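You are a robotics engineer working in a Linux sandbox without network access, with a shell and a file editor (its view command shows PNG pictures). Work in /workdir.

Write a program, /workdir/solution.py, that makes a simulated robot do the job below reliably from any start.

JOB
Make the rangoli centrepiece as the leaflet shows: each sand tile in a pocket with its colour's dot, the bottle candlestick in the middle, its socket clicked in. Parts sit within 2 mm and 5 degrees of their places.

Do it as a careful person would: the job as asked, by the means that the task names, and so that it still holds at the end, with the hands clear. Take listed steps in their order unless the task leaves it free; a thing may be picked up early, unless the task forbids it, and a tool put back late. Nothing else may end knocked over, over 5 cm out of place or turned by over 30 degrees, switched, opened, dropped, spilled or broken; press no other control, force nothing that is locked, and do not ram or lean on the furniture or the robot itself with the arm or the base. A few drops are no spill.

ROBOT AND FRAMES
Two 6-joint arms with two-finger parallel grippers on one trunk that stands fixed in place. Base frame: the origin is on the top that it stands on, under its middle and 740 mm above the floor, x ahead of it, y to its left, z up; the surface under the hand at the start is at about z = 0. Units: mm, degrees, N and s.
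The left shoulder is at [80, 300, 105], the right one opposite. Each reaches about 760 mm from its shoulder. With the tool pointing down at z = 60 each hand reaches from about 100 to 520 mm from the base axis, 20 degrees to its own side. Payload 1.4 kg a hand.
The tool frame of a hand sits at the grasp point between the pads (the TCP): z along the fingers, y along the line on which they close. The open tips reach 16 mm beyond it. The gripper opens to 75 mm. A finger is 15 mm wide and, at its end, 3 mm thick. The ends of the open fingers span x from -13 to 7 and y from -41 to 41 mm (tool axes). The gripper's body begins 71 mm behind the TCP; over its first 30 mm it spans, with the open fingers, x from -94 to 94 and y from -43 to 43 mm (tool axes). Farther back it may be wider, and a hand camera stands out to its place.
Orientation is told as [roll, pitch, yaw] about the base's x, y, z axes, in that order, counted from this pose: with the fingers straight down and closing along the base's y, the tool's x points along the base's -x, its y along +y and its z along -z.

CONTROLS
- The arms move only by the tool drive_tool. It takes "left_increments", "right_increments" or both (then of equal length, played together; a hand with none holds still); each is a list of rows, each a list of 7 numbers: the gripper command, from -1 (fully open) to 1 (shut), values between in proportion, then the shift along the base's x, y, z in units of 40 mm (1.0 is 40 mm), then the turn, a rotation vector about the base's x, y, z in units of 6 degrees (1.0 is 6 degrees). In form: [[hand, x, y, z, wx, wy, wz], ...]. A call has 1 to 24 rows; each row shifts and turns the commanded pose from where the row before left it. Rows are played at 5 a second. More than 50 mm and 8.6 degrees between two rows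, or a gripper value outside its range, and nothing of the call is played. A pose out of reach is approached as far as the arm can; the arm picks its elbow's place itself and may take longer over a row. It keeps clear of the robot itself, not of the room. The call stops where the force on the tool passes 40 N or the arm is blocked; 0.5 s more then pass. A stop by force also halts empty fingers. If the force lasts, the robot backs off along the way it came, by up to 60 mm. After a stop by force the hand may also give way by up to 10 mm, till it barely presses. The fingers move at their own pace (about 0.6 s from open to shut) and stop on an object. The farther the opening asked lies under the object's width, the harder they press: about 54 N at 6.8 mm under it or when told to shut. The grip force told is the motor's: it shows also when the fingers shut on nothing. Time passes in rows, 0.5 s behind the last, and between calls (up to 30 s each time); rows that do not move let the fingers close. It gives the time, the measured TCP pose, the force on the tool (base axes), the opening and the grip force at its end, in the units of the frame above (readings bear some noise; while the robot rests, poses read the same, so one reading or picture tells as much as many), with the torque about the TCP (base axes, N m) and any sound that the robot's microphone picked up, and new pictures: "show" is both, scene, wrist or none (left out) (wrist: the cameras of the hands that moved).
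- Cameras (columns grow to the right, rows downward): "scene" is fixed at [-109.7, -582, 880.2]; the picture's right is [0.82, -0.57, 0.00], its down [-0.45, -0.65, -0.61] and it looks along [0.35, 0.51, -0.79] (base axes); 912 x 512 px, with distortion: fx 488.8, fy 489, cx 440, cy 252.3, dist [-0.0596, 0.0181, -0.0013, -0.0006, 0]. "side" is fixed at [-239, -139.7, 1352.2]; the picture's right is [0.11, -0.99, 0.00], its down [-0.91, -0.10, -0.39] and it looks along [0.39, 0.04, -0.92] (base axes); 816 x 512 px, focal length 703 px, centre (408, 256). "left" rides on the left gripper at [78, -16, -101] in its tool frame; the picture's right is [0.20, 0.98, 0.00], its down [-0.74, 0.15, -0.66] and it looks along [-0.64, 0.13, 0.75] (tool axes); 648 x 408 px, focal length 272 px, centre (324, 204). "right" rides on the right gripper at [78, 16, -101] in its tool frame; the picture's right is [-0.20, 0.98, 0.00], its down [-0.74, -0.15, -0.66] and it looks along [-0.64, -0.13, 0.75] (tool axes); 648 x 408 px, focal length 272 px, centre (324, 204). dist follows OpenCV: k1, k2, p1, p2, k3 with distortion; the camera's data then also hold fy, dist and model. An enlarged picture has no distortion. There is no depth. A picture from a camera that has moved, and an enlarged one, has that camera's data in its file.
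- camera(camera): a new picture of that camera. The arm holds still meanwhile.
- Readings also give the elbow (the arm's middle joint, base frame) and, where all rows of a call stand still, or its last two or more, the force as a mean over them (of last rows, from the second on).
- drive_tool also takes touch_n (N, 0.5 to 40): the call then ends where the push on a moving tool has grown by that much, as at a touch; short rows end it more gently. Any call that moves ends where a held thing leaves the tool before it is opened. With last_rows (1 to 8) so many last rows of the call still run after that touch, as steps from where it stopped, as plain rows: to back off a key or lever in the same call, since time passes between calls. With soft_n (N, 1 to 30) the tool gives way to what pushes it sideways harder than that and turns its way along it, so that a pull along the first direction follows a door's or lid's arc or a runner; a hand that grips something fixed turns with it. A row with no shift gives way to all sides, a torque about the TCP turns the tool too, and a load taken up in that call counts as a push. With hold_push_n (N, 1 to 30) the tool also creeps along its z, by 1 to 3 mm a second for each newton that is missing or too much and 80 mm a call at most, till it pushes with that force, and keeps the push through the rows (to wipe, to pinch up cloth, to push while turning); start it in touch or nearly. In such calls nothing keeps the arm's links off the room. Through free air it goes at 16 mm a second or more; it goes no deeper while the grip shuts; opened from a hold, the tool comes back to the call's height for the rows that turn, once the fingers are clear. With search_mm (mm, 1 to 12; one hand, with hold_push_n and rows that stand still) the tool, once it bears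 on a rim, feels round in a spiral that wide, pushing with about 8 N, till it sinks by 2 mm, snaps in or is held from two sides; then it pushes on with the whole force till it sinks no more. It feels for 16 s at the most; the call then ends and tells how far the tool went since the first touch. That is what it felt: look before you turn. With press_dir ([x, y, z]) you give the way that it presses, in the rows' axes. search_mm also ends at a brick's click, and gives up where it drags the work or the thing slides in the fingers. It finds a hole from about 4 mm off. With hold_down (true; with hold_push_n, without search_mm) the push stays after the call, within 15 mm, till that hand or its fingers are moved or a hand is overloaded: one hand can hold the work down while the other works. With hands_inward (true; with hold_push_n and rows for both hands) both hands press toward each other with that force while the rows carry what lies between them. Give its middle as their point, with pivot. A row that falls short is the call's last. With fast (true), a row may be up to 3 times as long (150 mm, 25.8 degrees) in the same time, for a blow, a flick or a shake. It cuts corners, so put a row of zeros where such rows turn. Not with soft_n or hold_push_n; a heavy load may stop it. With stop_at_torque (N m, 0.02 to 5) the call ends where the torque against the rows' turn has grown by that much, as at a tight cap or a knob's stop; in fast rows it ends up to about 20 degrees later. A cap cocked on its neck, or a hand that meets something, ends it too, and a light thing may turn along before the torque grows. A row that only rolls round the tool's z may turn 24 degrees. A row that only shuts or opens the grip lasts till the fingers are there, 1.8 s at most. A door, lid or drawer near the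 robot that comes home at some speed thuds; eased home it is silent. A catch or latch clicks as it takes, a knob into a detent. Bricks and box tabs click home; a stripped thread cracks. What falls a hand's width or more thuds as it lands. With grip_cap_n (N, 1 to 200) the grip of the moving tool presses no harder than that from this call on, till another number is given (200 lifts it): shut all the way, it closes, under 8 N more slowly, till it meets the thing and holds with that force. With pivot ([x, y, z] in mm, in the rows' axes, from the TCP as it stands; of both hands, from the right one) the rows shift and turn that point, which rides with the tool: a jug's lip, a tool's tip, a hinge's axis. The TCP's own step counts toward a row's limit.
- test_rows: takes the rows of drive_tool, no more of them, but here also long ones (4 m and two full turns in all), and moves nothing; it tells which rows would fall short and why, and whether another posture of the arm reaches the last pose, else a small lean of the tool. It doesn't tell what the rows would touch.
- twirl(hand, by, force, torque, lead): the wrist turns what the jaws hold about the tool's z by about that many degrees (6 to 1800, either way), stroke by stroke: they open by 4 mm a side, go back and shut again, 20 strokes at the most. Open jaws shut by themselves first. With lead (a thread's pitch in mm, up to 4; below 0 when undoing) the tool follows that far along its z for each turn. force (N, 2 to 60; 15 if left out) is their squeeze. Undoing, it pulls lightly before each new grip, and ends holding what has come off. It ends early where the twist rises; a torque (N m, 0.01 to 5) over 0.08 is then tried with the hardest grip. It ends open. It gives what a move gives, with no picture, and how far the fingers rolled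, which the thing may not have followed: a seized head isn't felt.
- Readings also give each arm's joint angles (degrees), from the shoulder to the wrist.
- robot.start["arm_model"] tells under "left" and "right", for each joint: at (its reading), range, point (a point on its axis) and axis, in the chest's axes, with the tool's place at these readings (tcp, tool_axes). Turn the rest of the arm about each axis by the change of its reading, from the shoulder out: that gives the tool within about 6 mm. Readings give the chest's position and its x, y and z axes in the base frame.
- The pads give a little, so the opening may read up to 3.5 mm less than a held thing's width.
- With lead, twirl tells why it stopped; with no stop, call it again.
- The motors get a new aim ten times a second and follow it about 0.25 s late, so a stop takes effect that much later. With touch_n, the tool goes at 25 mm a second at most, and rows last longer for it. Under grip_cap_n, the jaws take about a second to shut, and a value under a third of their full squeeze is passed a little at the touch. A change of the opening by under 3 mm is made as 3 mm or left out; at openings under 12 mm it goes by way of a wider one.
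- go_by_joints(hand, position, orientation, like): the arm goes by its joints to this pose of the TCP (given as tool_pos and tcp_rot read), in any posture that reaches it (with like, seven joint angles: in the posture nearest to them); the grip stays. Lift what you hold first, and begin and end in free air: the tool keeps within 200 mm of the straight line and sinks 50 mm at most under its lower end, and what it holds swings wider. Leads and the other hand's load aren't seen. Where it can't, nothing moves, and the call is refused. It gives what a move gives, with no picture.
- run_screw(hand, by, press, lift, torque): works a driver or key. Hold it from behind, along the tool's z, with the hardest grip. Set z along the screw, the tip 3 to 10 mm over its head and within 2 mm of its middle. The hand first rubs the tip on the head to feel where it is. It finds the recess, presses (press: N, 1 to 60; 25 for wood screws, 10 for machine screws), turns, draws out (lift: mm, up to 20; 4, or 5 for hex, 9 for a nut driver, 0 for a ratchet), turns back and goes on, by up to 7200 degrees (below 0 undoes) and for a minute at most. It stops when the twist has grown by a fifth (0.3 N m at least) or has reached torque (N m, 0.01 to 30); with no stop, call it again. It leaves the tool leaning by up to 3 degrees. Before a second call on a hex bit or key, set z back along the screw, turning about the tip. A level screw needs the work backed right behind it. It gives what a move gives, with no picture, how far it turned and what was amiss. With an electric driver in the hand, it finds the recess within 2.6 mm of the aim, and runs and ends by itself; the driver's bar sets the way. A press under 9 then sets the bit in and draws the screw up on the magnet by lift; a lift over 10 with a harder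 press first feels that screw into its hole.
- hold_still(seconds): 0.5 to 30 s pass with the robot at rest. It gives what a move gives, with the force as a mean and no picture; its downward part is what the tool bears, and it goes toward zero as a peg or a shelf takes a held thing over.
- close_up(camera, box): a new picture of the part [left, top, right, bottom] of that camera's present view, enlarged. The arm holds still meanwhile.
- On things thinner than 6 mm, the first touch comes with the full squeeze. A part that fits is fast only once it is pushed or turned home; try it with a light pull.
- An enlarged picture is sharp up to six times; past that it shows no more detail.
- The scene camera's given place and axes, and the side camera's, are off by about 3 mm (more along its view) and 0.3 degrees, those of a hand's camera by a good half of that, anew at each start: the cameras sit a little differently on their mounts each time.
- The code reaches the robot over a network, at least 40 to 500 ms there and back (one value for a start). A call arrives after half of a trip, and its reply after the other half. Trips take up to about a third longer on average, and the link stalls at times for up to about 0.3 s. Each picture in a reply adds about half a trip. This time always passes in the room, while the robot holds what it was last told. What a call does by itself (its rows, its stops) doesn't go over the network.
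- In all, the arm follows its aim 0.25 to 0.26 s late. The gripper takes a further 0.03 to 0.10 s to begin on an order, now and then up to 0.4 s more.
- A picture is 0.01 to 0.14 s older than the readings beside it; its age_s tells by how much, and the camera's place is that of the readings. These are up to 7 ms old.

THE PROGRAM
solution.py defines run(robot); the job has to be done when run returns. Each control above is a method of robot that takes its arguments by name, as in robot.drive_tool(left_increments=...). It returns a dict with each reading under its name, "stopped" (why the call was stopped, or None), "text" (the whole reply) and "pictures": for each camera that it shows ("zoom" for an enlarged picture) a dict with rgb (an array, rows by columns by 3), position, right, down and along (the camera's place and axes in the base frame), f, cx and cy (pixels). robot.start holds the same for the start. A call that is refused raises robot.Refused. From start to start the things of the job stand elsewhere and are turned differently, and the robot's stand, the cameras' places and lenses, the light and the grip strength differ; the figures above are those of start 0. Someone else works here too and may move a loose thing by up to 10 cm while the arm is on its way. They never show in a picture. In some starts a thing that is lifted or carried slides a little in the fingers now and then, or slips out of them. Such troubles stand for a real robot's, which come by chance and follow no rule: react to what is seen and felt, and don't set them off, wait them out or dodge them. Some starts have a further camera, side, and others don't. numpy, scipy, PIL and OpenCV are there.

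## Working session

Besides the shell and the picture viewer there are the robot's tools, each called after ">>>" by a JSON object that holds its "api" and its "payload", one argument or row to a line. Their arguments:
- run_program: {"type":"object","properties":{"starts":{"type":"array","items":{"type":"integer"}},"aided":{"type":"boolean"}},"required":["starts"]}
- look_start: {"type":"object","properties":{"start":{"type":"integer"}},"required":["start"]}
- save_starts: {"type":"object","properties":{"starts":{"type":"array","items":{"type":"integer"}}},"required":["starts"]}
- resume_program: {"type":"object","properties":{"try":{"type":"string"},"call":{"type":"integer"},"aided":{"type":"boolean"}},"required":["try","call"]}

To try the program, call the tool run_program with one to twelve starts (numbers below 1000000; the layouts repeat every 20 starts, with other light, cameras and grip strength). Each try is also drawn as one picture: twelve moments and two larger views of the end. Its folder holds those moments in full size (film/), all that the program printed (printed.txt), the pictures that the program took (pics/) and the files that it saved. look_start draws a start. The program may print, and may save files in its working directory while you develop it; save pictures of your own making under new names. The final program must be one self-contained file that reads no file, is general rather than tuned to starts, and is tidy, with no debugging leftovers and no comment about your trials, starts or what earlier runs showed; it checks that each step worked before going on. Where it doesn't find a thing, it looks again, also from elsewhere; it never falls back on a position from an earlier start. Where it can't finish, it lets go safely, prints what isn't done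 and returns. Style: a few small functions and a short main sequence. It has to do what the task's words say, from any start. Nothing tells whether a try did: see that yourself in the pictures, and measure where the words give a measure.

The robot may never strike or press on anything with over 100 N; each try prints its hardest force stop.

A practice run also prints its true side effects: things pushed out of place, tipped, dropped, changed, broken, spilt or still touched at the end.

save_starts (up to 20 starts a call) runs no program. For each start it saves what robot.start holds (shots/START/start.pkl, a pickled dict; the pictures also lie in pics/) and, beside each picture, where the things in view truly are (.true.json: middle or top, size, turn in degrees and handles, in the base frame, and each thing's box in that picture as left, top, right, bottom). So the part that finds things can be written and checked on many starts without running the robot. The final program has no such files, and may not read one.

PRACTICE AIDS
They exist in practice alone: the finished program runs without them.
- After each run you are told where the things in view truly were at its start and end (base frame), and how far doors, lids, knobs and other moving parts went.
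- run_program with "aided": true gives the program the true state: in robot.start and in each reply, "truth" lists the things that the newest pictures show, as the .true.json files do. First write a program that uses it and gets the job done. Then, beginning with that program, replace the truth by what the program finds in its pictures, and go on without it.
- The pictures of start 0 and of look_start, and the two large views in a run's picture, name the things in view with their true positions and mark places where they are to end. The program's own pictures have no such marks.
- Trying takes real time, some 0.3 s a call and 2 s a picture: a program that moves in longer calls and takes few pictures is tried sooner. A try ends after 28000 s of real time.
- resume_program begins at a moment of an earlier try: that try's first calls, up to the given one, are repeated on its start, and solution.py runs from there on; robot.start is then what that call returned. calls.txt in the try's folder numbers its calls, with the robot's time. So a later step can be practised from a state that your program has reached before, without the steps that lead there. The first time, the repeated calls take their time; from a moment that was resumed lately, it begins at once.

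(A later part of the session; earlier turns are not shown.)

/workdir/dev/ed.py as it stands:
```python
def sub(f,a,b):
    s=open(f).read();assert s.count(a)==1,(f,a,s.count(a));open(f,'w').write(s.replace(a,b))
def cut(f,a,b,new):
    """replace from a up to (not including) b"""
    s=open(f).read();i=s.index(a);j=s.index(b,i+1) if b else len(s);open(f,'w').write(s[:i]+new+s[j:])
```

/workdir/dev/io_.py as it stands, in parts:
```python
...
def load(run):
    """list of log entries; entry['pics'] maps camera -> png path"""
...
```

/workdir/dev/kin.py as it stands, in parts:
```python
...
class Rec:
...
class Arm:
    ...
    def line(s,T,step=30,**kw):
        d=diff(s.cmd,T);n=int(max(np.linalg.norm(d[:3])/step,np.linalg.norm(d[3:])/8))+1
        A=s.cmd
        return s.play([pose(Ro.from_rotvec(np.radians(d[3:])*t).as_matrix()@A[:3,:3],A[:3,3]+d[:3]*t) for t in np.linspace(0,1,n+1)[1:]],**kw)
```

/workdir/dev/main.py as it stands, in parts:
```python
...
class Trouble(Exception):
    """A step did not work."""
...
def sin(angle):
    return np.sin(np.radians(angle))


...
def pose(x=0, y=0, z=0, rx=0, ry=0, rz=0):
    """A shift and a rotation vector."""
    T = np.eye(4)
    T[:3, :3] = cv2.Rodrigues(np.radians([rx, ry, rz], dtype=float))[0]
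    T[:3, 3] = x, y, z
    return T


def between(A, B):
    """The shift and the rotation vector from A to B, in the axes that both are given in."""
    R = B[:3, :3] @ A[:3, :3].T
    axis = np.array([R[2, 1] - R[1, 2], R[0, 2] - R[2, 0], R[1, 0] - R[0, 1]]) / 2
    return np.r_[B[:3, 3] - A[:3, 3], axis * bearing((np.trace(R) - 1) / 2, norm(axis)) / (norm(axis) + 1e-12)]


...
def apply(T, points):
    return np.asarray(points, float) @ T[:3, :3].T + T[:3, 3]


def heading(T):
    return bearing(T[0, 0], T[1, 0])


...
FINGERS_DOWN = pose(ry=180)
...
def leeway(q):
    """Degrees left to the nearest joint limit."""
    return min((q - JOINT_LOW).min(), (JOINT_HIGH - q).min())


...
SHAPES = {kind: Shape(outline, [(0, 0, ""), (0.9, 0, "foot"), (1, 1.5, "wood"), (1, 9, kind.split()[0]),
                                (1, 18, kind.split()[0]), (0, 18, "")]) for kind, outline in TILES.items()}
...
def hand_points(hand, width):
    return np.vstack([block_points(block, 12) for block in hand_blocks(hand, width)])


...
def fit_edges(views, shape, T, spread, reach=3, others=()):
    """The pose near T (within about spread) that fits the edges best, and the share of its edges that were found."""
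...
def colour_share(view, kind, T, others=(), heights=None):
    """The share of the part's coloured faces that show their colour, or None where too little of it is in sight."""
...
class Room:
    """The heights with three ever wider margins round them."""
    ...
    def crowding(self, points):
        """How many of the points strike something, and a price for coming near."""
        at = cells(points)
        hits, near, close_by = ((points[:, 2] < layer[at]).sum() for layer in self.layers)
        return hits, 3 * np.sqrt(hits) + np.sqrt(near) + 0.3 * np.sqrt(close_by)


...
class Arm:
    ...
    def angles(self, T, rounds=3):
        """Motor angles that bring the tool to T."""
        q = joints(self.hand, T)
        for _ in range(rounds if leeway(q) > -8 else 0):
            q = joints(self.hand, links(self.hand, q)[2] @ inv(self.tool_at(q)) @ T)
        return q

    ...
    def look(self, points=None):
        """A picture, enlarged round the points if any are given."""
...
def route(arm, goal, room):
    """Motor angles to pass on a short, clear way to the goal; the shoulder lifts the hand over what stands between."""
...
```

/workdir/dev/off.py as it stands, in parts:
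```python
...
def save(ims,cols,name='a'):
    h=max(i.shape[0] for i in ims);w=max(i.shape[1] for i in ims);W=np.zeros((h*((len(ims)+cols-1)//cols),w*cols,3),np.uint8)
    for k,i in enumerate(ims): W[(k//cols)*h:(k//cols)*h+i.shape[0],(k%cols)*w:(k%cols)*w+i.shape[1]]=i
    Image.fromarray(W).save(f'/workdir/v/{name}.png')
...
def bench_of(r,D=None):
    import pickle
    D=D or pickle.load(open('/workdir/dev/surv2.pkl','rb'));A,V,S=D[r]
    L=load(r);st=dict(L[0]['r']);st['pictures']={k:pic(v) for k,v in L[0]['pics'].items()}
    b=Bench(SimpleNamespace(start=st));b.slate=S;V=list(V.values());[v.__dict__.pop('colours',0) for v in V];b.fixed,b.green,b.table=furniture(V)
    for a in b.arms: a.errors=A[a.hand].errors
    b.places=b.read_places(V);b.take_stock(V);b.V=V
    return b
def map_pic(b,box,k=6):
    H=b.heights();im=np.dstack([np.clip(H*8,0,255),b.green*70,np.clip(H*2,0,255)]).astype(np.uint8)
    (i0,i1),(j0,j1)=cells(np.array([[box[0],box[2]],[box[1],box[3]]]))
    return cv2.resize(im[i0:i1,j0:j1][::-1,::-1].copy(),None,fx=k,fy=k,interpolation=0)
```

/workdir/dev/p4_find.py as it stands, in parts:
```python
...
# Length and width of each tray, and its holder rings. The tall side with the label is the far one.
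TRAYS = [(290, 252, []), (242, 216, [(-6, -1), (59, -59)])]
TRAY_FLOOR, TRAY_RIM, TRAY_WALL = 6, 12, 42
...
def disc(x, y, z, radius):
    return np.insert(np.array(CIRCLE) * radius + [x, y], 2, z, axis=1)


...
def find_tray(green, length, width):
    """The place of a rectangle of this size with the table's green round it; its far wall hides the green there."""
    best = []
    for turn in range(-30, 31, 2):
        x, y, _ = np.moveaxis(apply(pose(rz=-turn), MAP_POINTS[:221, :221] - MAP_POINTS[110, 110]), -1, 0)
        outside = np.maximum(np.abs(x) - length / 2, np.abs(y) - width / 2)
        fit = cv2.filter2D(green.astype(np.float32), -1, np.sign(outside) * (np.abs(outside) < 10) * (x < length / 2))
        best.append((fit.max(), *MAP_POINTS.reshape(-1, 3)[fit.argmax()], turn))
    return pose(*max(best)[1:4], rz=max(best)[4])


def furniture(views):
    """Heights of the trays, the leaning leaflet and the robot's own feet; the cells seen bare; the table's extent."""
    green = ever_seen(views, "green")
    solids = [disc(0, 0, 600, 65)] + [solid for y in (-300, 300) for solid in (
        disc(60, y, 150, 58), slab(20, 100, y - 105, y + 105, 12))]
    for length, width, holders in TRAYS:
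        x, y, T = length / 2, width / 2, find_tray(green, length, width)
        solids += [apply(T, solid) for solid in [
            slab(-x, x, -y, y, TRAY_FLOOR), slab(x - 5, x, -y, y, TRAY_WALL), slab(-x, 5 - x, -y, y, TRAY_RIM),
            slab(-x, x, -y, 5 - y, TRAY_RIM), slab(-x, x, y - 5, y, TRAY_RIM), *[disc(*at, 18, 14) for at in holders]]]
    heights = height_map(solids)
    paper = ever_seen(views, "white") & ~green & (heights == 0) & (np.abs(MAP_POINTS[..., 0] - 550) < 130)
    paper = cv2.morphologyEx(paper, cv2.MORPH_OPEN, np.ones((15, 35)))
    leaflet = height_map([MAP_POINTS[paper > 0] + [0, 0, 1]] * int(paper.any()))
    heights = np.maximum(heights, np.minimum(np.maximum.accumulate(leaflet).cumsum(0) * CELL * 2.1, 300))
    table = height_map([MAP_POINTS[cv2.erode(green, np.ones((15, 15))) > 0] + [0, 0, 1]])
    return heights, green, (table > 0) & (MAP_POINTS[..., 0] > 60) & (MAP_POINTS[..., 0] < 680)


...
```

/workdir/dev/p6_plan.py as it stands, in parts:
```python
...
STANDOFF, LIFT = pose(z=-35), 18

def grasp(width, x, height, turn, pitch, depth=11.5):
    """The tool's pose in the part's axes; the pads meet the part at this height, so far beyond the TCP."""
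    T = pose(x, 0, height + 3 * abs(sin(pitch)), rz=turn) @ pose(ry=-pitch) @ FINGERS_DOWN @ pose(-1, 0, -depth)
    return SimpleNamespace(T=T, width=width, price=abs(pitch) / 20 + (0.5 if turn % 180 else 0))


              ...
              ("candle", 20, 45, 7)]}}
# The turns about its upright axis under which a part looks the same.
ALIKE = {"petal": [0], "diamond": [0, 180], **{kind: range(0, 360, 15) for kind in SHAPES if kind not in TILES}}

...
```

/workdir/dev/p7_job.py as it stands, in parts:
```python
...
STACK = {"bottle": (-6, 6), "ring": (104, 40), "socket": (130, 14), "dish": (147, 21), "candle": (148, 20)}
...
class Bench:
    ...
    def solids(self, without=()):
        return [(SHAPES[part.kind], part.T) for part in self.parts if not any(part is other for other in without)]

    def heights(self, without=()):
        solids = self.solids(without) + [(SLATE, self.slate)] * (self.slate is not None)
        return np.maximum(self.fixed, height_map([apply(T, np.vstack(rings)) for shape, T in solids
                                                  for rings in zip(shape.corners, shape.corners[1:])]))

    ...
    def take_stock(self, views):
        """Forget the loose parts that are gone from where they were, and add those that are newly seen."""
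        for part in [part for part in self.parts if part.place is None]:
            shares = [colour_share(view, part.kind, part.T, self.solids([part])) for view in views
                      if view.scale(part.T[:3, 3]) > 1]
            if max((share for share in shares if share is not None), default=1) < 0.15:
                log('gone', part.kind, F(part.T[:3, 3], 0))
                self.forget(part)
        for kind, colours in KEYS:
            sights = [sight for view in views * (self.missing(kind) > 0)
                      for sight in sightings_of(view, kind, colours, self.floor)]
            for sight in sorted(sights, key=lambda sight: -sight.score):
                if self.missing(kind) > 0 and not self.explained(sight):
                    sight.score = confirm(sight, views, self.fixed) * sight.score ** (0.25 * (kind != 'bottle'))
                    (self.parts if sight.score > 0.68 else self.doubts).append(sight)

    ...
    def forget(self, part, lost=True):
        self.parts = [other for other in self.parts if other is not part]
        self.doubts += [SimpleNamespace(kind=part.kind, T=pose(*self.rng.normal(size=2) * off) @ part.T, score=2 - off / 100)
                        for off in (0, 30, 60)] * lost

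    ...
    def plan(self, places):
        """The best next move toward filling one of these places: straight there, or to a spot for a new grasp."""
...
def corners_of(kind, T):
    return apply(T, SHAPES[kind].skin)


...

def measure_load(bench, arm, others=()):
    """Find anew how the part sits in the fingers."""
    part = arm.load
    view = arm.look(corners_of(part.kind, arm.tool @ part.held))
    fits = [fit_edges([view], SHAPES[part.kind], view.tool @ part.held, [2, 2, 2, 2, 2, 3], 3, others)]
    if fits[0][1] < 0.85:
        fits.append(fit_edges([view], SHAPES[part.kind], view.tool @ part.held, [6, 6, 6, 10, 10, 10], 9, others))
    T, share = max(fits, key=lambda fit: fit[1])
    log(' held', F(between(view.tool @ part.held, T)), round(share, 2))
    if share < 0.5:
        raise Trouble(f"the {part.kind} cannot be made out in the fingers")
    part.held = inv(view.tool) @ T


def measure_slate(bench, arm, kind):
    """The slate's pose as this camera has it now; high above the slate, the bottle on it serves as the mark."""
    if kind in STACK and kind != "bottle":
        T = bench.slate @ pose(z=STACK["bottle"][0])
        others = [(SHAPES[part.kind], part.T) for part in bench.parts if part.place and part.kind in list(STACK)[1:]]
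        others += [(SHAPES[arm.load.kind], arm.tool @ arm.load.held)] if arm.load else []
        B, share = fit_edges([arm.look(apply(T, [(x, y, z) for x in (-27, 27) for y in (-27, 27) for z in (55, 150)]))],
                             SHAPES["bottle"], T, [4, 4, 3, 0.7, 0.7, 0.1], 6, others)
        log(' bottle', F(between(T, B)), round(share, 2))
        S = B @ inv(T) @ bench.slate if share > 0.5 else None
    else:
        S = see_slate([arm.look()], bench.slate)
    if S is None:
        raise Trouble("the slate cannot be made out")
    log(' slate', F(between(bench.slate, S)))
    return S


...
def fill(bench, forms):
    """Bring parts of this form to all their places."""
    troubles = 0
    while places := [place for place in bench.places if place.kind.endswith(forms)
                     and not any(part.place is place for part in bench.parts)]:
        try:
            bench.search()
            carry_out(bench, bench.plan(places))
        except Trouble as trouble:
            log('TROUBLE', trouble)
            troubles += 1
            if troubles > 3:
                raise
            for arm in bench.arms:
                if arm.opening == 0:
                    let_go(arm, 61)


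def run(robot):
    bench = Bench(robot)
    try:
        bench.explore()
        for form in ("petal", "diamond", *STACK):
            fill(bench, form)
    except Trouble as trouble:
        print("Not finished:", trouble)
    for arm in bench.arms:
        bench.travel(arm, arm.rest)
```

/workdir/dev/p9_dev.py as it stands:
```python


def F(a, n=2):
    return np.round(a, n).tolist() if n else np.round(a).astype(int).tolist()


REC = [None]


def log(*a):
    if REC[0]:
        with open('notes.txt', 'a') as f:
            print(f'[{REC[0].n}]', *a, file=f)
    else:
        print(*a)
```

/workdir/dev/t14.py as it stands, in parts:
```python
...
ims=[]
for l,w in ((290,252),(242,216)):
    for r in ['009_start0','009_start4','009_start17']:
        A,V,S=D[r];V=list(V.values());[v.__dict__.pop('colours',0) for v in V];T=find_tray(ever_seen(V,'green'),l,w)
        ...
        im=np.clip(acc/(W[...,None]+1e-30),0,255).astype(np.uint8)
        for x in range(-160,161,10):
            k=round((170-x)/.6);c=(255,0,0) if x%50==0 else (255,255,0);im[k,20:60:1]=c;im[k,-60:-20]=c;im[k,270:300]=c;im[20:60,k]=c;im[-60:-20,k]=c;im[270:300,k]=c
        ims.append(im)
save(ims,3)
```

View /workdir/v/a.png

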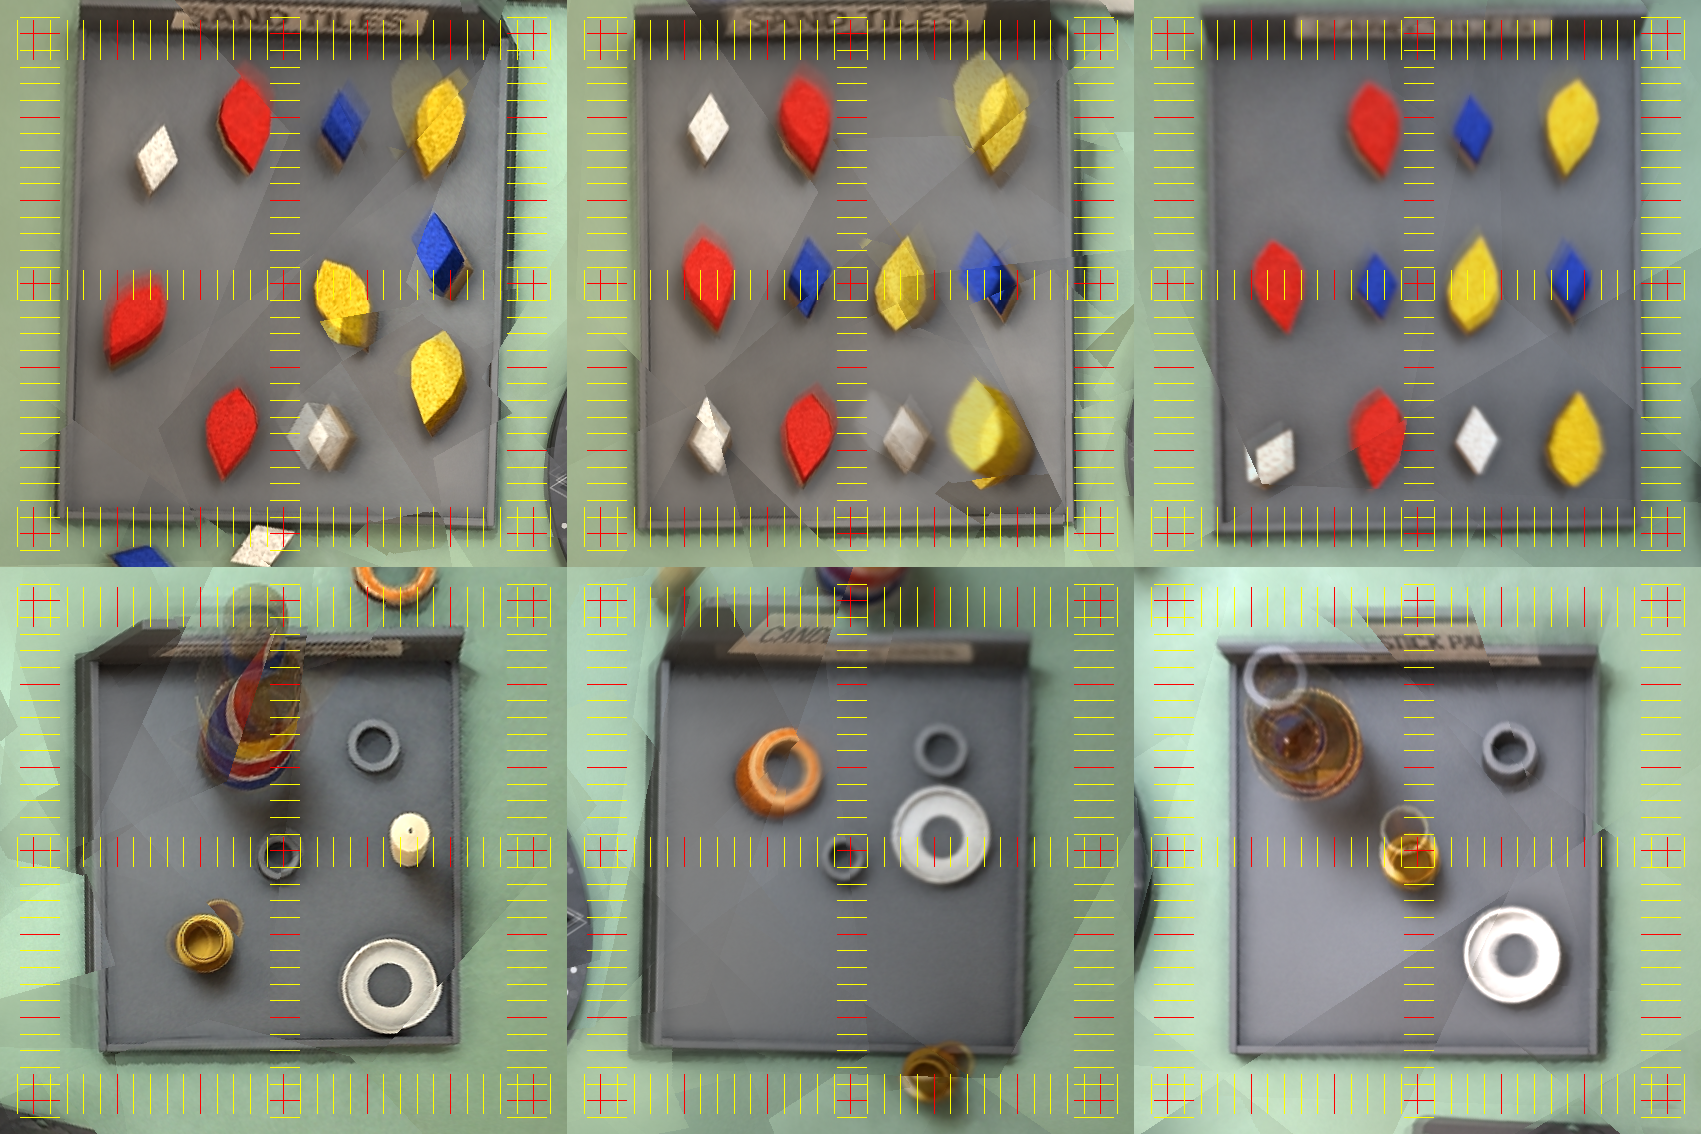

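```bash
cd /workdir/dev; python - <<'E'
from ed import *
sub('p4_find.py','TRAYS = [(290, 252, []), (242, 216, [(-6, -1), (59, -59)])]','TRAYS = [(294, 259, []), (242, 220, [(-4, 3), (60, -56)])]')
sub('p4_find.py','for turn in range(-30, 31, 2):','for turn in range(-35, 36):')
sub('p4_find.py','outside = np.maximum(np.abs(x) - length / 2, np.abs(y) - width / 2)','outside = np.maximum(np.abs(x) - length / 2, np.abs(y) - width / 2) - 1.5')
sub('p4_find.py','np.sign(outside) * (np.abs(outside) < 10)','np.tanh(outside / 2) * (np.abs(outside) < 10)')
sub('p4_find.py','disc(*at, 18, 14)','disc(*at, 18, 15)')
E
sed -i 's/((290,252),(242,216))/((294,259),(242,220))/; s/^        ims.append(im)/        cv2.rectangle(im,(round((170-w\/2)\/.6),round((170-l\/2)\/.6)),(round((170+w\/2)\/.6),round((170+l\/2)\/.6)),(0,255,255),1);ims.append(im)/; s/for x in range(-160,161,10)/for x in ()/' t14.py; sed -i "s/'009_start0','009_start4','009_start17'/'009_start0','009_start7','009_start12'/" t14.py; python t14.py
```

```text
(no output)
```

View /workdir/v/a.png

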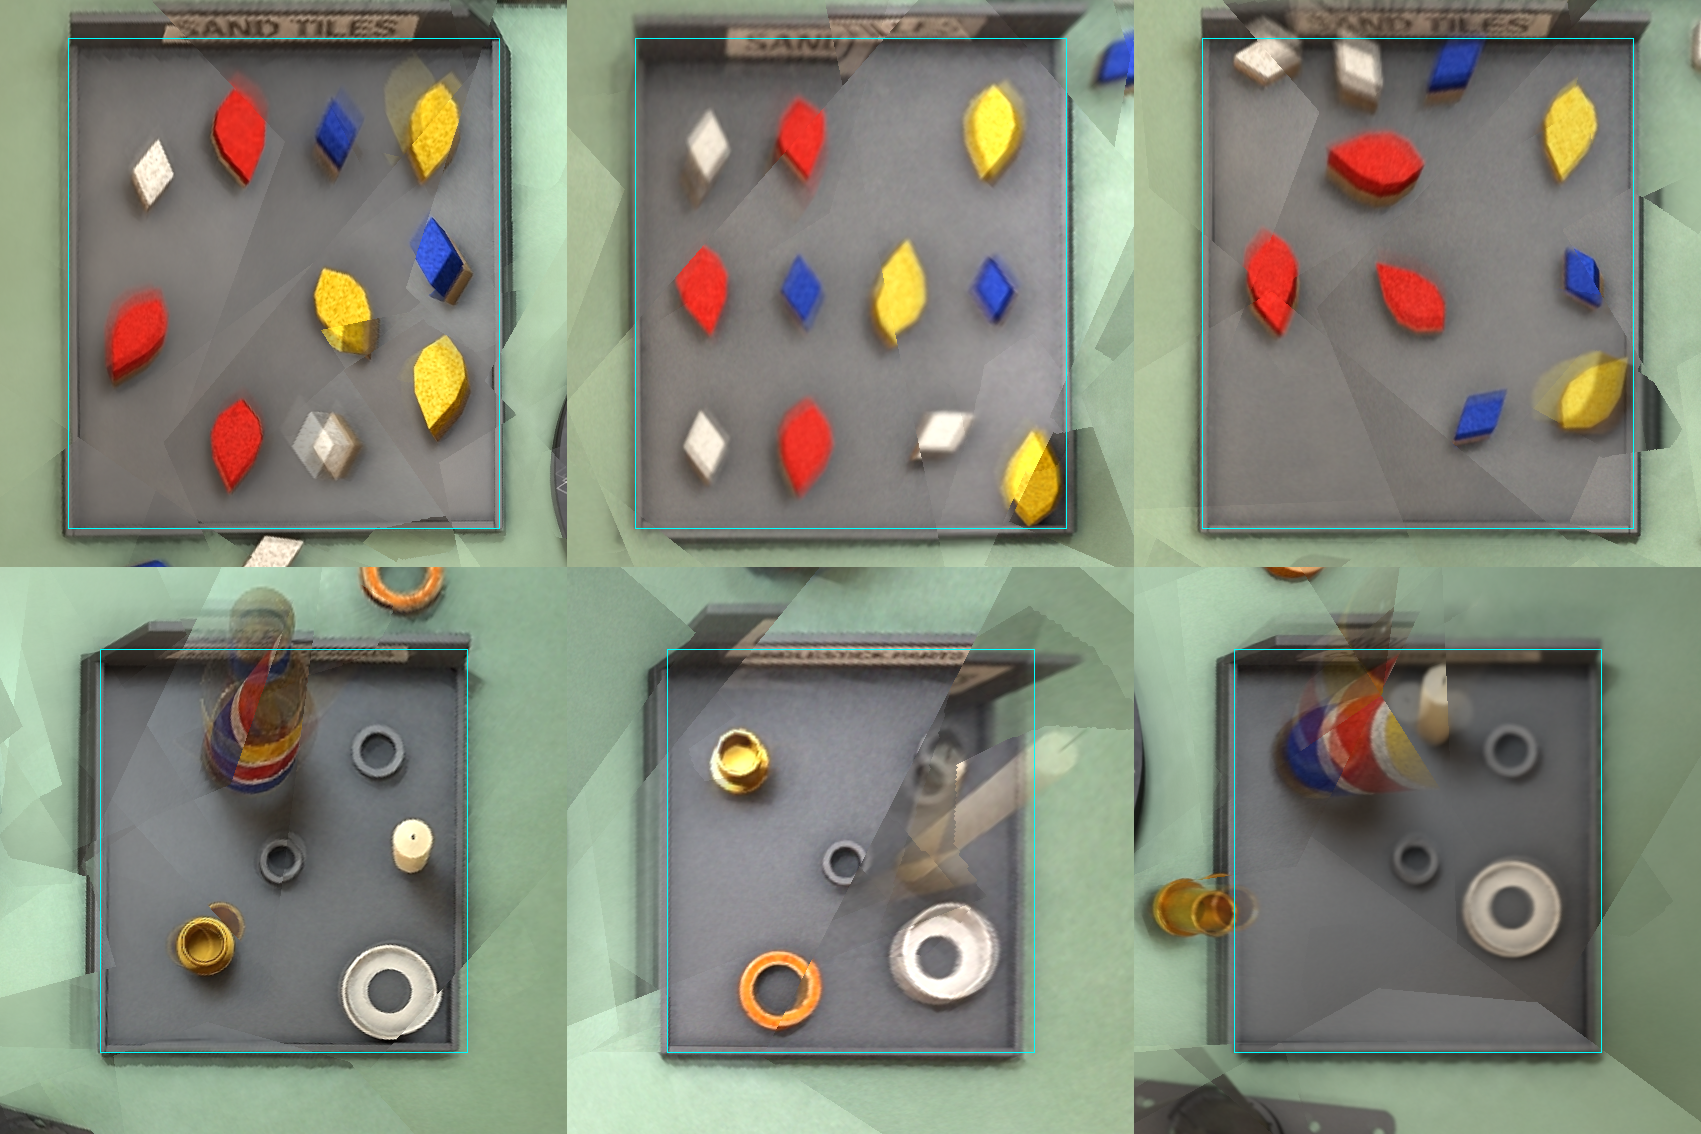

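```bash
cd /workdir/dev; python - <<'E'
from ed import *
cut('p6_plan.py','def grasp','\n# The turns','''def grasps(width, x, height, depth, turns=(0,), price=0):
    """Tool poses in the part's axes; the pads meet the part at this height, so far beyond the TCP."""
    return [SimpleNamespace(width=width, price=price + abs(pitch) / 20, T=pose(x, 0, height + 3 * abs(sin(pitch)), rz=turn)
                            @ pose(ry=-pitch) @ FINGERS_DOWN @ pose(-1, 0, -depth))
            for turn in turns for pitch in (-20, -10, 0, 10, 20, 28, 35)]


GRASPS = {"petal": grasps(30, 6, 13, 11.5, (0, 180)) + grasps(30, 6, 17.5, 11.5, (0, 180), 8)
          + grasps(55.6, 0, 13, 11.5, (90, -90), 8),
          "diamond": grasps(24, 0, 13, 11.5) + grasps(20.6, 0, 13, 11.5, (31, -31), 0.5)
          + grasps(39.6, 0, 13, 11.5, (90,), 4) + grasps(20.6, 0, 17.5, 11.5, (31, -31), 8),
          "bottle": grasps(27, 0, 134, 4), "ring": grasps(46, 0, 7.5, 11.5), "socket": grasps(26, 0, 27, 9),
          "dish": grasps(55, 0, 7.5, 11.5), "candle": grasps(20, 0, 45, 7)}''')
cut('p7_job.py','def measure_load','\n\n\ndef measure_slate','''def measure_load(bench, arm):
    """Find anew how the part sits in the fingers; between the pads it can mainly slide, and turn about their line."""
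    part = arm.load
    view = arm.look(corners_of(part.kind, arm.tool @ part.held))
    view.T, view.tool = inv(view.tool) @ view.T, np.eye(4)
    T, share = fit_edges([view], SHAPES[part.kind], part.held, [3, 1.5, 3, 1.5, 3, 2], 5)
    if share < 0.6:
        T, share = fit_edges([view], SHAPES[part.kind], part.held, [8, 2, 8, 3, 15, 8], 12)
    log(' held', F(between(part.held, T)), round(share, 2))
    if share < 0.55:
        raise Trouble(f"the {part.kind} cannot be made out in the fingers")
    part.held = T''')
sub('p7_job.py','colour_share(view, part.kind, part.T, self.solids([part])) for view in views','colour_share(view, part.kind, part.T, self.solids([part]), self.fixed) for view in views')
sub('p7_job.py',"            log('TROUBLE', trouble)\n","            log('TROUBLE', trouble)\n            dump(bench)\n")
sub('p7_job.py',"        for form in (\"petal\", \"diamond\", *STACK):\n","        dump(bench)\n        for form in FORMS:\n")
open('p9_dev.py','a').write('''

FORMS = ["petal", "diamond", *STACK]


def dump(bench):
    import copy, pickle
    if REC[0]:
        b = copy.copy(bench)
        b.arms = [copy.copy(a) for a in b.arms]
        for a in b.arms:
            a.robot = a.reply = None
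            if a.load:
                a.load = SimpleNamespace(**{**vars(a.load), 'view': None})
        b.parts = [SimpleNamespace(**{**vars(p), 'view': None}) for p in b.parts]
        b.doubts, b.fixed = [], b.fixed.astype(np.float16)
        pickle.dump(b, open(f'bench{REC[0].n}.pkl', 'wb'))
''')
E
cat > sim.py <<'E'
from off import *
import pickle,time,sys
def simulate(b,name):
    t=time.time();out=[]
    for a in b.arms: a.q=a.rest
    for form in FORMS:
        while places:=[p for p in b.places if p.kind.endswith(form) and not any(x.place is p for x in b.parts)]:
            try:
                m=b.plan(places);arm,part=m.arm,m.part;arm.opening=min(m.grasp.width+14,75)
                for o in b.arms:
                    if o is not arm and abs(o.q-o.rest).max()>5: route(o,o.rest,Room(b.heights()));o.q=o.rest
                route(arm,arm.angles(m.start@m.grasp.T@STANDOFF),Room(b.heights()))
                b.forget(part,False);arm.load=part;part.held=inv(m.grasp.T);arm.width=m.grasp.width;arm.q=arm.angles(pose(z=LIFT)@m.start@m.grasp.T)
                route(arm,arm.angles(pose(z=m.place.slide+8 if m.place else LIFT)@m.goal@m.grasp.T),Room(b.heights()))
                arm.load=None;arm.q=arm.angles(m.goal@m.grasp.T@STANDOFF);part.T=m.goal;part.place=m.place;b.parts.append(part)
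                out.append(f"{form[0]}{arm.hand[0].upper()}{'' if m.place else '*'}{m.price:.0f}")
            except Trouble as e:
                out.append(str(e));b.arms[0].load=b.arms[1].load=None;break
    print(name,round(time.time()-t),*out,flush=True)
if __name__=='__main__':
    D=pickle.load(open('surv2.pkl','rb'))
    for r in list(D)[:6]: simulate(bench_of(r,D),r)
E
python sim.py
```

```text
009_start0 14 pL5 pL6 pL6 pL6 pR6 pR9 dL5 dL6 dL7 dL8 dL10 dR13 bR3 rR5 sR3 dR6 cR4
009_start4 12 pL5 pL5 pL6 pL7 pL7 pL23 dL5 dL6 dL6 dL6 dL7 no arm can bring a blue diamond to its place bR3 rR6 sR4 dR6 cR4
009_start7 12 pR8 pR7 pR8 pR8 pR21 pR25 dR5 dL7 dR7 dR8 dR10 dL16 bR4 rR6 sR3 dR6 cR4
009_start8 13 pR5 pR5 pR6 pR6 pL8 pR22 dR4 dR5 dR5 dR6 dR9 dR9 bR3 rR5 sR4 dR6 cR4
009_start12 14 pL5 pR4 pL6 pL6 pR6 pL7 dL6 dR7 dR7 dL11 dL12 no arm can bring a blue diamond to its place bR2 rR5 sR3 dR6 cR3
009_start17 14 pL4 pL4 pL5 pL5 pL6 pL22 dL5 dL5 dL5 dL5 dL6 dL7 bR3 rR6 sL5 dL6 cL4
```

```bash
cd /workdir/dev; cat > t12.py <<'E'
from off import *
b=bench_of('009_start12')
for p in b.parts:
  if 'diamond' in p.kind and p.T[0,3]>400:
    print(p.kind,F(p.T[:3,3]),round(heading(p.T)))
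    room=Room(b.heights([p]));R=[]
    for arm in b.arms:
        for k,way in enumerate(GRASPS['diamond']):
            for turn in (0,180):
                tool=p.T@pose(rz=turn)@way.T;sp=min(leeway(arm.angles(P,1)) for P in (tool,tool@STANDOFF,pose(z=18)@tool))
                if sp>2: R.append((int(room.crowding(apply(tool,hand_points(arm.hand,round(way.width+8))))[0]),int(room.crowding(apply(tool,hand_points(arm.hand,round(way.width+14))))[0]),arm.hand,k//7,k%7,turn,round(sp)))
    print(sorted(R)[:5])
save([map_pic(b,(350,560,0,330),5)],1)
E
python t12.py
```

```text
white diamond [439.66, 13.95, -0.0] 25
[(0, 0, 'left', 0, 0, 180, 12), (0, 0, 'left', 0, 1, 180, 9), (0, 0, 'left', 0, 2, 180, 6), (0, 0, 'left', 0, 4, 0, 18), (0, 0, 'left', 0, 5, 0, 25)]
white diamond [430.13, 227.83, 4.81] 35
[(0, 0, 'left', 2, 5, 0, 54), (0, 0, 'left', 2, 6, 0, 49), (0, 0, 'left', 5, 5, 0, 53), (0, 0, 'left', 5, 6, 0, 50), (3, 5, 'left', 2, 4, 0, 43)]
white diamond [441.32, 281.32, 6.05] 89
[(18, 18, 'left', 3, 6, 180, 49), (19, 19, 'left', 3, 5, 180, 55), (20, 0, 'left', 0, 3, 180, 18), (20, 0, 'left', 0, 4, 180, 17), (20, 0, 'left', 0, 5, 0, 12)]
blue diamond [430.77, 170.72, 5.71] 129
[(1, 1, 'left', 4, 6, 180, 52), (1, 3, 'left', 4, 5, 180, 54), (4, 6, 'left', 1, 6, 180, 52), (6, 8, 'left', 1, 5, 180, 55), (9, 10, 'left', 1, 4, 180, 43)]
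```

```bash
cd /workdir; cat > solution.py <<'E'
import os,sys,traceback,time
os.environ['OMP_NUM_THREADS']=os.environ['OPENBLAS_NUM_THREADS']='1'
sys.path.insert(0,'/workdir/dev')
import main
from kin import Rec
main.FORMS=main.FORMS[2:]
def run(robot):
    main.REC[0]=robot=Rec(robot)
    try: main.run(robot)
    except Exception:
        main.log(traceback.format_exc());print('CRASH',traceback.format_exc()[-200:])
    main.log('cpu',time.process_time())
E
```

```text
(no output)
```

View /workdir/v/a.png

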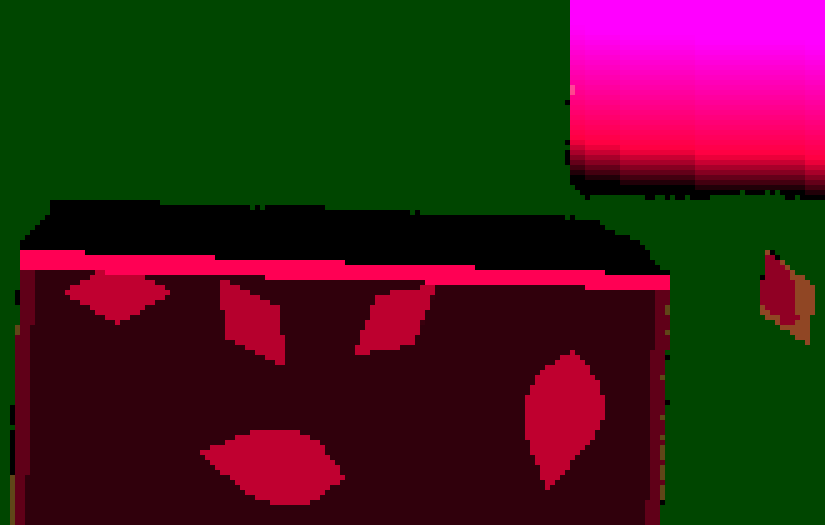

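>>> {"api": "run_program", "payload": {
  "starts": [0,4,7,8,12,17]
}}

```text
start 0: the program ran to its end; ended at 352 s after 181 calls; force stops 0; side effects: none; picture: runs/011_start0/film.png
truly, at the start (base frame, mm): rangoli slate middle [241.0, -96.0, 10.0], turned 93.0 degrees; red petal tile middle [257.0, 219.0, 15.0], turned -8.0 degrees; yellow petal tile middle [336.0, 154.0, 15.0], turned 28.0 degrees; red petal tile middle [441.0, 219.0, 15.0], turned 9.0 degrees; yellow petal tile middle [288.0, 96.0, 15.0], turned -10.0 degrees; red petal tile middle [320.0, 281.0, 15.0], turned -29.0 degrees; yellow petal tile middle [441.0, 103.0, 15.0], turned -8.0 degrees; blue diamond tile middle [362.0, 92.0, 15.0], turned 179.0 degrees; white diamond tile middle [189.0, 199.0, 9.0], turned 113.0 degrees; blue diamond tile middle [441.0, 161.0, 15.0], turned 6.0 degrees; white diamond tile middle [257.0, 161.0, 15.0], turned 3.0 degrees; blue diamond tile middle [179.0, 269.0, 9.0], turned -105.0 degrees; white diamond tile middle [419.0, 271.0, 15.0], turned -8.0 degrees; striped stubby bottle middle [344.0, -362.0, 81.0], turned -106.0 degrees; orange neck ring middle [471.0, -424.0, 6.0], turned -1.0 degrees; drip dish middle [224.0, -480.0, 12.0], turned 138.0 degrees
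truly, at the end (base frame, mm): rangoli slate middle [241.0, -96.0, 10.0], turned 93.0 degrees; red petal tile middle [257.0, 219.0, 15.0], turned -8.0 degrees; yellow petal tile middle [336.0, 154.0, 15.0], turned 28.0 degrees; red petal tile middle [441.0, 219.0, 15.0], turned 9.0 degrees; yellow petal tile middle [288.0, 96.0, 15.0], turned -10.0 degrees; red petal tile middle [320.0, 281.0, 15.0], turned -29.0 degrees; yellow petal tile middle [441.0, 103.0, 15.0], turned -8.0 degrees; blue diamond tile middle [362.0, 92.0, 15.0], turned 179.0 degrees; white diamond tile middle [189.0, 199.0, 9.0], turned 113.0 degrees; blue diamond tile middle [441.0, 161.0, 15.0], turned 6.0 degrees; white diamond tile middle [257.0, 161.0, 15.0], turned 3.0 degrees; blue diamond tile middle [179.0, 269.0, 9.0], turned -105.0 degrees; white diamond tile middle [419.0, 271.0, 15.0], turned -8.0 degrees; striped stubby bottle middle [241.0, -96.0, 89.0], turned -43.0 degrees; orange neck ring middle [243.0, -96.0, 128.0], turned 62.0 degrees; drip dish middle [224.0, -480.0, 12.0], turned 138.0 degrees
Not finished: the dish is not where it was

start 4: the program ran to its end; ended at 1813 s after 835 calls; force stops 6, the hardest at 49 N; side effects: none; picture: runs/011_start4/film.png
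truly, at the start (base frame, mm): rangoli slate middle [269.0, -104.0, 10.0], turned -86.0 degrees; red petal tile middle [257.0, 214.0, 15.0], turned -4.0 degrees; yellow petal tile middle [353.0, 162.0, 15.0], turned 176.0 degrees; red petal tile middle [441.0, 226.0, 15.0], turned 13.0 degrees; yellow petal tile middle [265.0, 98.0, 15.0], turned 180.0 degrees; red petal tile middle [345.0, 278.0, 15.0], turned 13.0 degrees; yellow petal tile middle [448.0, 110.0, 15.0], turned -4.0 degrees; blue diamond tile middle [357.0, 104.0, 15.0], turned 7.0 degrees; white diamond tile middle [253.0, 272.0, 15.0], turned 10.0 degrees; blue diamond tile middle [515.0, 279.0, 9.0], turned 58.0 degrees; white diamond tile middle [261.0, 156.0, 15.0], turned 7.0 degrees; blue diamond tile middle [349.0, 220.0, 15.0], turned 10.0 degrees; white diamond tile middle [437.0, 284.0, 15.0], turned 0.0 degrees; striped stubby bottle middle [498.0, -389.0, 75.0], turned 41.0 degrees; orange neck ring middle [371.0, -342.0, 12.0], turned 1.0 degrees; drip dish middle [335.0, -439.0, 12.0], turned 38.0 degrees
truly, at the end (base frame, mm): rangoli slate middle [214.0, -93.0, 10.0], turned -85.0 degrees; red petal tile middle [257.0, 214.0, 15.0], turned -4.0 degrees; yellow petal tile middle [353.0, 162.0, 15.0], turned 176.0 degrees; red petal tile middle [441.0, 226.0, 15.0], turned 13.0 degrees; yellow petal tile middle [265.0, 98.0, 15.0], turned 180.0 degrees; red petal tile middle [345.0, 278.0, 15.0], turned 13.0 degrees; yellow petal tile middle [448.0, 110.0, 15.0], turned -4.0 degrees; blue diamond tile middle [357.0, 104.0, 15.0], turned 7.0 degrees; white diamond tile middle [253.0, 272.0, 15.0], turned 10.0 degrees; blue diamond tile middle [515.0, 279.0, 9.0], turned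 58.0 degrees; white diamond tile middle [261.0, 156.0, 15.0], turned 7.0 degrees; blue diamond tile middle [349.0, 220.0, 15.0], turned 10.0 degrees; white diamond tile middle [437.0, 284.0, 15.0], turned 0.0 degrees; striped stubby bottle middle [215.0, -93.0, 89.0], turned 100.0 degrees; orange neck ring middle [269.0, -105.0, 26.0], turned 67.0 degrees; drip dish middle [335.0, -439.0, 12.0], turned 38.0 degrees
Not finished: not found: ring

start 7: the program ran to its end; ended at 561 s after 268 calls; force stops 0; side effects: none; picture: runs/011_start7/film.png
truly, at the start (base frame, mm): rangoli slate middle [322.0, -228.0, 10.0], turned -89.0 degrees; red petal tile middle [257.0, 119.0, 15.0], turned -8.0 degrees; yellow petal tile middle [349.0, 61.0, 15.0], turned 172.0 degrees; red petal tile middle [441.0, 119.0, 15.0], turned 9.0 degrees; yellow petal tile middle [238.0, -19.0, 15.0], turned 174.0 degrees; red petal tile middle [349.0, 177.0, 15.0], turned 9.0 degrees; yellow petal tile middle [441.0, 3.0, 15.0], turned -8.0 degrees; blue diamond tile middle [349.0, 3.0, 15.0], turned 3.0 degrees; white diamond tile middle [257.0, 177.0, 15.0], turned 6.0 degrees; blue diamond tile middle [486.0, -75.0, 9.0], turned 133.0 degrees; white diamond tile middle [264.0, 36.0, 15.0], turned 120.0 degrees; blue diamond tile middle [349.0, 119.0, 15.0], turned 6.0 degrees; white diamond tile middle [441.0, 177.0, 15.0], turned -4.0 degrees; striped stubby bottle middle [516.0, -509.0, 75.0], turned -118.0 degrees; orange neck ring middle [233.0, -486.0, 12.0], turned 133.0 degrees; drip dish middle [250.0, -586.0, 12.0], turned -92.0 degrees
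truly, at the end (base frame, mm): rangoli slate middle [322.0, -228.0, 10.0], turned -89.0 degrees; red petal tile middle [257.0, 119.0, 15.0], turned -8.0 degrees; yellow petal tile middle [349.0, 61.0, 15.0], turned 172.0 degrees; red petal tile middle [441.0, 119.0, 15.0], turned 9.0 degrees; yellow petal tile middle [238.0, -19.0, 15.0], turned 174.0 degrees; red petal tile middle [349.0, 177.0, 15.0], turned 9.0 degrees; yellow petal tile middle [441.0, 3.0, 15.0], turned -8.0 degrees; blue diamond tile middle [349.0, 3.0, 15.0], turned 3.0 degrees; white diamond tile middle [257.0, 177.0, 15.0], turned 6.0 degrees; blue diamond tile middle [486.0, -75.0, 9.0], turned 133.0 degrees; white diamond tile middle [264.0, 36.0, 15.0], turned 120.0 degrees; blue diamond tile middle [349.0, 119.0, 15.0], turned 6.0 degrees; white diamond tile middle [441.0, 177.0, 15.0], turned -4.0 degrees; striped stubby bottle middle [322.0, -229.0, 89.0], turned -72.0 degrees; orange neck ring middle [324.0, -229.0, 128.0], turned 167.0 degrees; drip dish middle [250.0, -586.0, 12.0], turned -92.0 degrees
Not finished: the dish is not where it was

start 8: the program ran to its end; ended at 258 s after 132 calls; force stops 0; side effects: none; picture: runs/011_start8/film.png
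truly, at the start (base frame, mm): rangoli slate middle [275.0, -218.0, 10.0], turned 87.0 degrees; red petal tile middle [257.0, 119.0, 15.0], turned -8.0 degrees; yellow petal tile middle [349.0, 61.0, 15.0], turned 172.0 degrees; red petal tile middle [447.0, 140.0, 15.0], turned 89.0 degrees; yellow petal tile middle [265.0, 10.0, 15.0], turned 22.0 degrees; red petal tile middle [337.0, 134.0, 15.0], turned -83.0 degrees; yellow petal tile middle [427.0, -2.0, 15.0], turned 75.0 degrees; blue diamond tile middle [473.0, -100.0, 9.0], turned -174.0 degrees; white diamond tile middle [235.0, 181.0, 15.0], turned 94.0 degrees; blue diamond tile middle [441.0, 61.0, 15.0], turned 6.0 degrees; white diamond tile middle [257.0, 61.0, 15.0], turned 3.0 degrees; blue diamond tile middle [347.0, 9.0, 15.0], turned 29.0 degrees; white diamond tile middle [144.0, 84.0, 9.0], turned -103.0 degrees; striped stubby bottle middle [379.0, -501.0, 81.0], turned -24.0 degrees; orange neck ring middle [262.0, -458.0, 12.0], turned -92.0 degrees; drip dish middle [303.0, -587.0, 12.0], turned -75.0 degrees
truly, at the end (base frame, mm): rangoli slate middle [275.0, -218.0, 10.0], turned 87.0 degrees; red petal tile middle [257.0, 119.0, 15.0], turned -8.0 degrees; yellow petal tile middle [349.0, 61.0, 15.0], turned 172.0 degrees; red petal tile middle [447.0, 140.0, 15.0], turned 89.0 degrees; yellow petal tile middle [265.0, 10.0, 15.0], turned 22.0 degrees; red petal tile middle [337.0, 134.0, 15.0], turned -83.0 degrees; yellow petal tile middle [427.0, -2.0, 15.0], turned 75.0 degrees; blue diamond tile middle [473.0, -100.0, 9.0], turned -174.0 degrees; white diamond tile middle [235.0, 181.0, 15.0], turned 94.0 degrees; blue diamond tile middle [441.0, 61.0, 15.0], turned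 6.0 degrees; white diamond tile middle [257.0, 61.0, 15.0], turned 3.0 degrees; blue diamond tile middle [347.0, 9.0, 15.0], turned 29.0 degrees; white diamond tile middle [144.0, 84.0, 9.0], turned -103.0 degrees; striped stubby bottle middle [275.0, -218.0, 89.0], turned 34.0 degrees; orange neck ring middle [262.0, -458.0, 12.0], turned -92.0 degrees; drip dish middle [303.0, -587.0, 12.0], turned -75.0 degrees
Not finished: the ring is not where it was

start 12: the program ran to its end; ended at 301 s after 128 calls; force stops 0; side effects: none; picture: runs/011_start12/film.png
truly, at the start (base frame, mm): rangoli slate middle [275.0, -105.0, 10.0], turned -90.0 degrees; red petal tile middle [298.0, 202.0, 15.0], turned -136.0 degrees; yellow petal tile middle [149.0, 3.0, 9.0], turned -108.0 degrees; red petal tile middle [372.0, 223.0, 15.0], turned -99.0 degrees; yellow petal tile middle [237.0, 94.0, 15.0], turned 136.0 degrees; red petal tile middle [303.0, 283.0, 15.0], turned 8.0 degrees; yellow petal tile middle [392.0, 108.0, 15.0], turned -9.0 degrees; blue diamond tile middle [305.0, 99.0, 15.0], turned 30.0 degrees; white diamond tile middle [443.0, 19.0, 9.0], turned 27.0 degrees; blue diamond tile middle [430.0, 174.0, 15.0], turned -52.0 degrees; white diamond tile middle [428.0, 231.0, 15.0], turned -143.0 degrees; blue diamond tile middle [223.0, 163.0, 15.0], turned 131.0 degrees; white diamond tile middle [438.0, 285.0, 15.0], turned -92.0 degrees; striped stubby bottle middle [304.0, -336.0, 81.0], turned -84.0 degrees; orange neck ring middle [435.0, -312.0, 6.0], turned 157.0 degrees; drip dish middle [222.0, -459.0, 12.0], turned 99.0 degrees
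truly, at the end (base frame, mm): rangoli slate middle [275.0, -105.0, 10.0], turned -90.0 degrees; red petal tile middle [298.0, 202.0, 15.0], turned -136.0 degrees; yellow petal tile middle [149.0, 3.0, 9.0], turned -108.0 degrees; red petal tile middle [372.0, 223.0, 15.0], turned -99.0 degrees; yellow petal tile middle [237.0, 94.0, 15.0], turned 136.0 degrees; red petal tile middle [303.0, 283.0, 15.0], turned 8.0 degrees; yellow petal tile middle [392.0, 108.0, 15.0], turned -9.0 degrees; blue diamond tile middle [305.0, 99.0, 15.0], turned 30.0 degrees; white diamond tile middle [443.0, 19.0, 9.0], turned 27.0 degrees; blue diamond tile middle [430.0, 174.0, 15.0], turned -52.0 degrees; white diamond tile middle [428.0, 231.0, 15.0], turned -143.0 degrees; blue diamond tile middle [223.0, 163.0, 15.0], turned 131.0 degrees; white diamond tile middle [438.0, 285.0, 15.0], turned -92.0 degrees; striped stubby bottle middle [276.0, -105.0, 89.0], turned -25.0 degrees; orange neck ring middle [435.0, -312.0, 6.0], turned 157.0 degrees; drip dish middle [222.0, -459.0, 12.0], turned 99.0 degrees
Not finished: the ring is not where it was

start 17: the program ran to its end; ended at 446 s after 201 calls; force stops 0; side effects: none; picture: runs/011_start17/film.png
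truly, at the start (base frame, mm): rangoli slate middle [231.0, 91.0, 10.0], turned 87.0 degrees; red petal tile middle [222.0, 411.0, 15.0], turned -2.0 degrees; yellow petal tile middle [320.0, 363.0, 15.0], turned 178.0 degrees; red petal tile middle [405.0, 430.0, 15.0], turned 15.0 degrees; yellow petal tile middle [234.0, 296.0, 15.0], turned -178.0 degrees; red petal tile middle [308.0, 478.0, 15.0], turned 15.0 degrees; yellow petal tile middle [417.0, 314.0, 15.0], turned -2.0 degrees; blue diamond tile middle [325.0, 305.0, 15.0], turned 9.0 degrees; white diamond tile middle [207.0, 472.0, 15.0], turned -23.0 degrees; blue diamond tile middle [411.0, 372.0, 15.0], turned 12.0 degrees; white diamond tile middle [228.0, 354.0, 15.0], turned 9.0 degrees; blue diamond tile middle [314.0, 421.0, 15.0], turned 12.0 degrees; white diamond tile middle [489.0, 206.0, 9.0], turned -93.0 degrees; striped stubby bottle middle [311.0, -134.0, 81.0], turned -87.0 degrees; orange neck ring middle [470.0, -192.0, 6.0], turned 77.0 degrees; drip dish middle [197.0, -255.0, 12.0], turned -87.0 degrees
truly, at the end (base frame, mm): rangoli slate middle [231.0, 91.0, 10.0], turned 87.0 degrees; red petal tile middle [222.0, 411.0, 15.0], turned -2.0 degrees; yellow petal tile middle [320.0, 363.0, 15.0], turned 178.0 degrees; red petal tile middle [405.0, 430.0, 15.0], turned 15.0 degrees; yellow petal tile middle [234.0, 296.0, 15.0], turned -178.0 degrees; red petal tile middle [308.0, 478.0, 15.0], turned 15.0 degrees; yellow petal tile middle [417.0, 314.0, 15.0], turned -2.0 degrees; blue diamond tile middle [325.0, 305.0, 15.0], turned 9.0 degrees; white diamond tile middle [207.0, 472.0, 15.0], turned -23.0 degrees; blue diamond tile middle [411.0, 372.0, 15.0], turned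 12.0 degrees; white diamond tile middle [228.0, 354.0, 15.0], turned 9.0 degrees; blue diamond tile middle [314.0, 421.0, 15.0], turned 12.0 degrees; white diamond tile middle [489.0, 206.0, 9.0], turned -93.0 degrees; striped stubby bottle middle [232.0, 91.0, 89.0], turned -50.0 degrees; orange neck ring middle [233.0, 93.0, 128.0], turned 137.0 degrees; drip dish middle [198.0, -254.0, 12.0], turned -87.0 degrees
Not finished: the dish is not where it was
```

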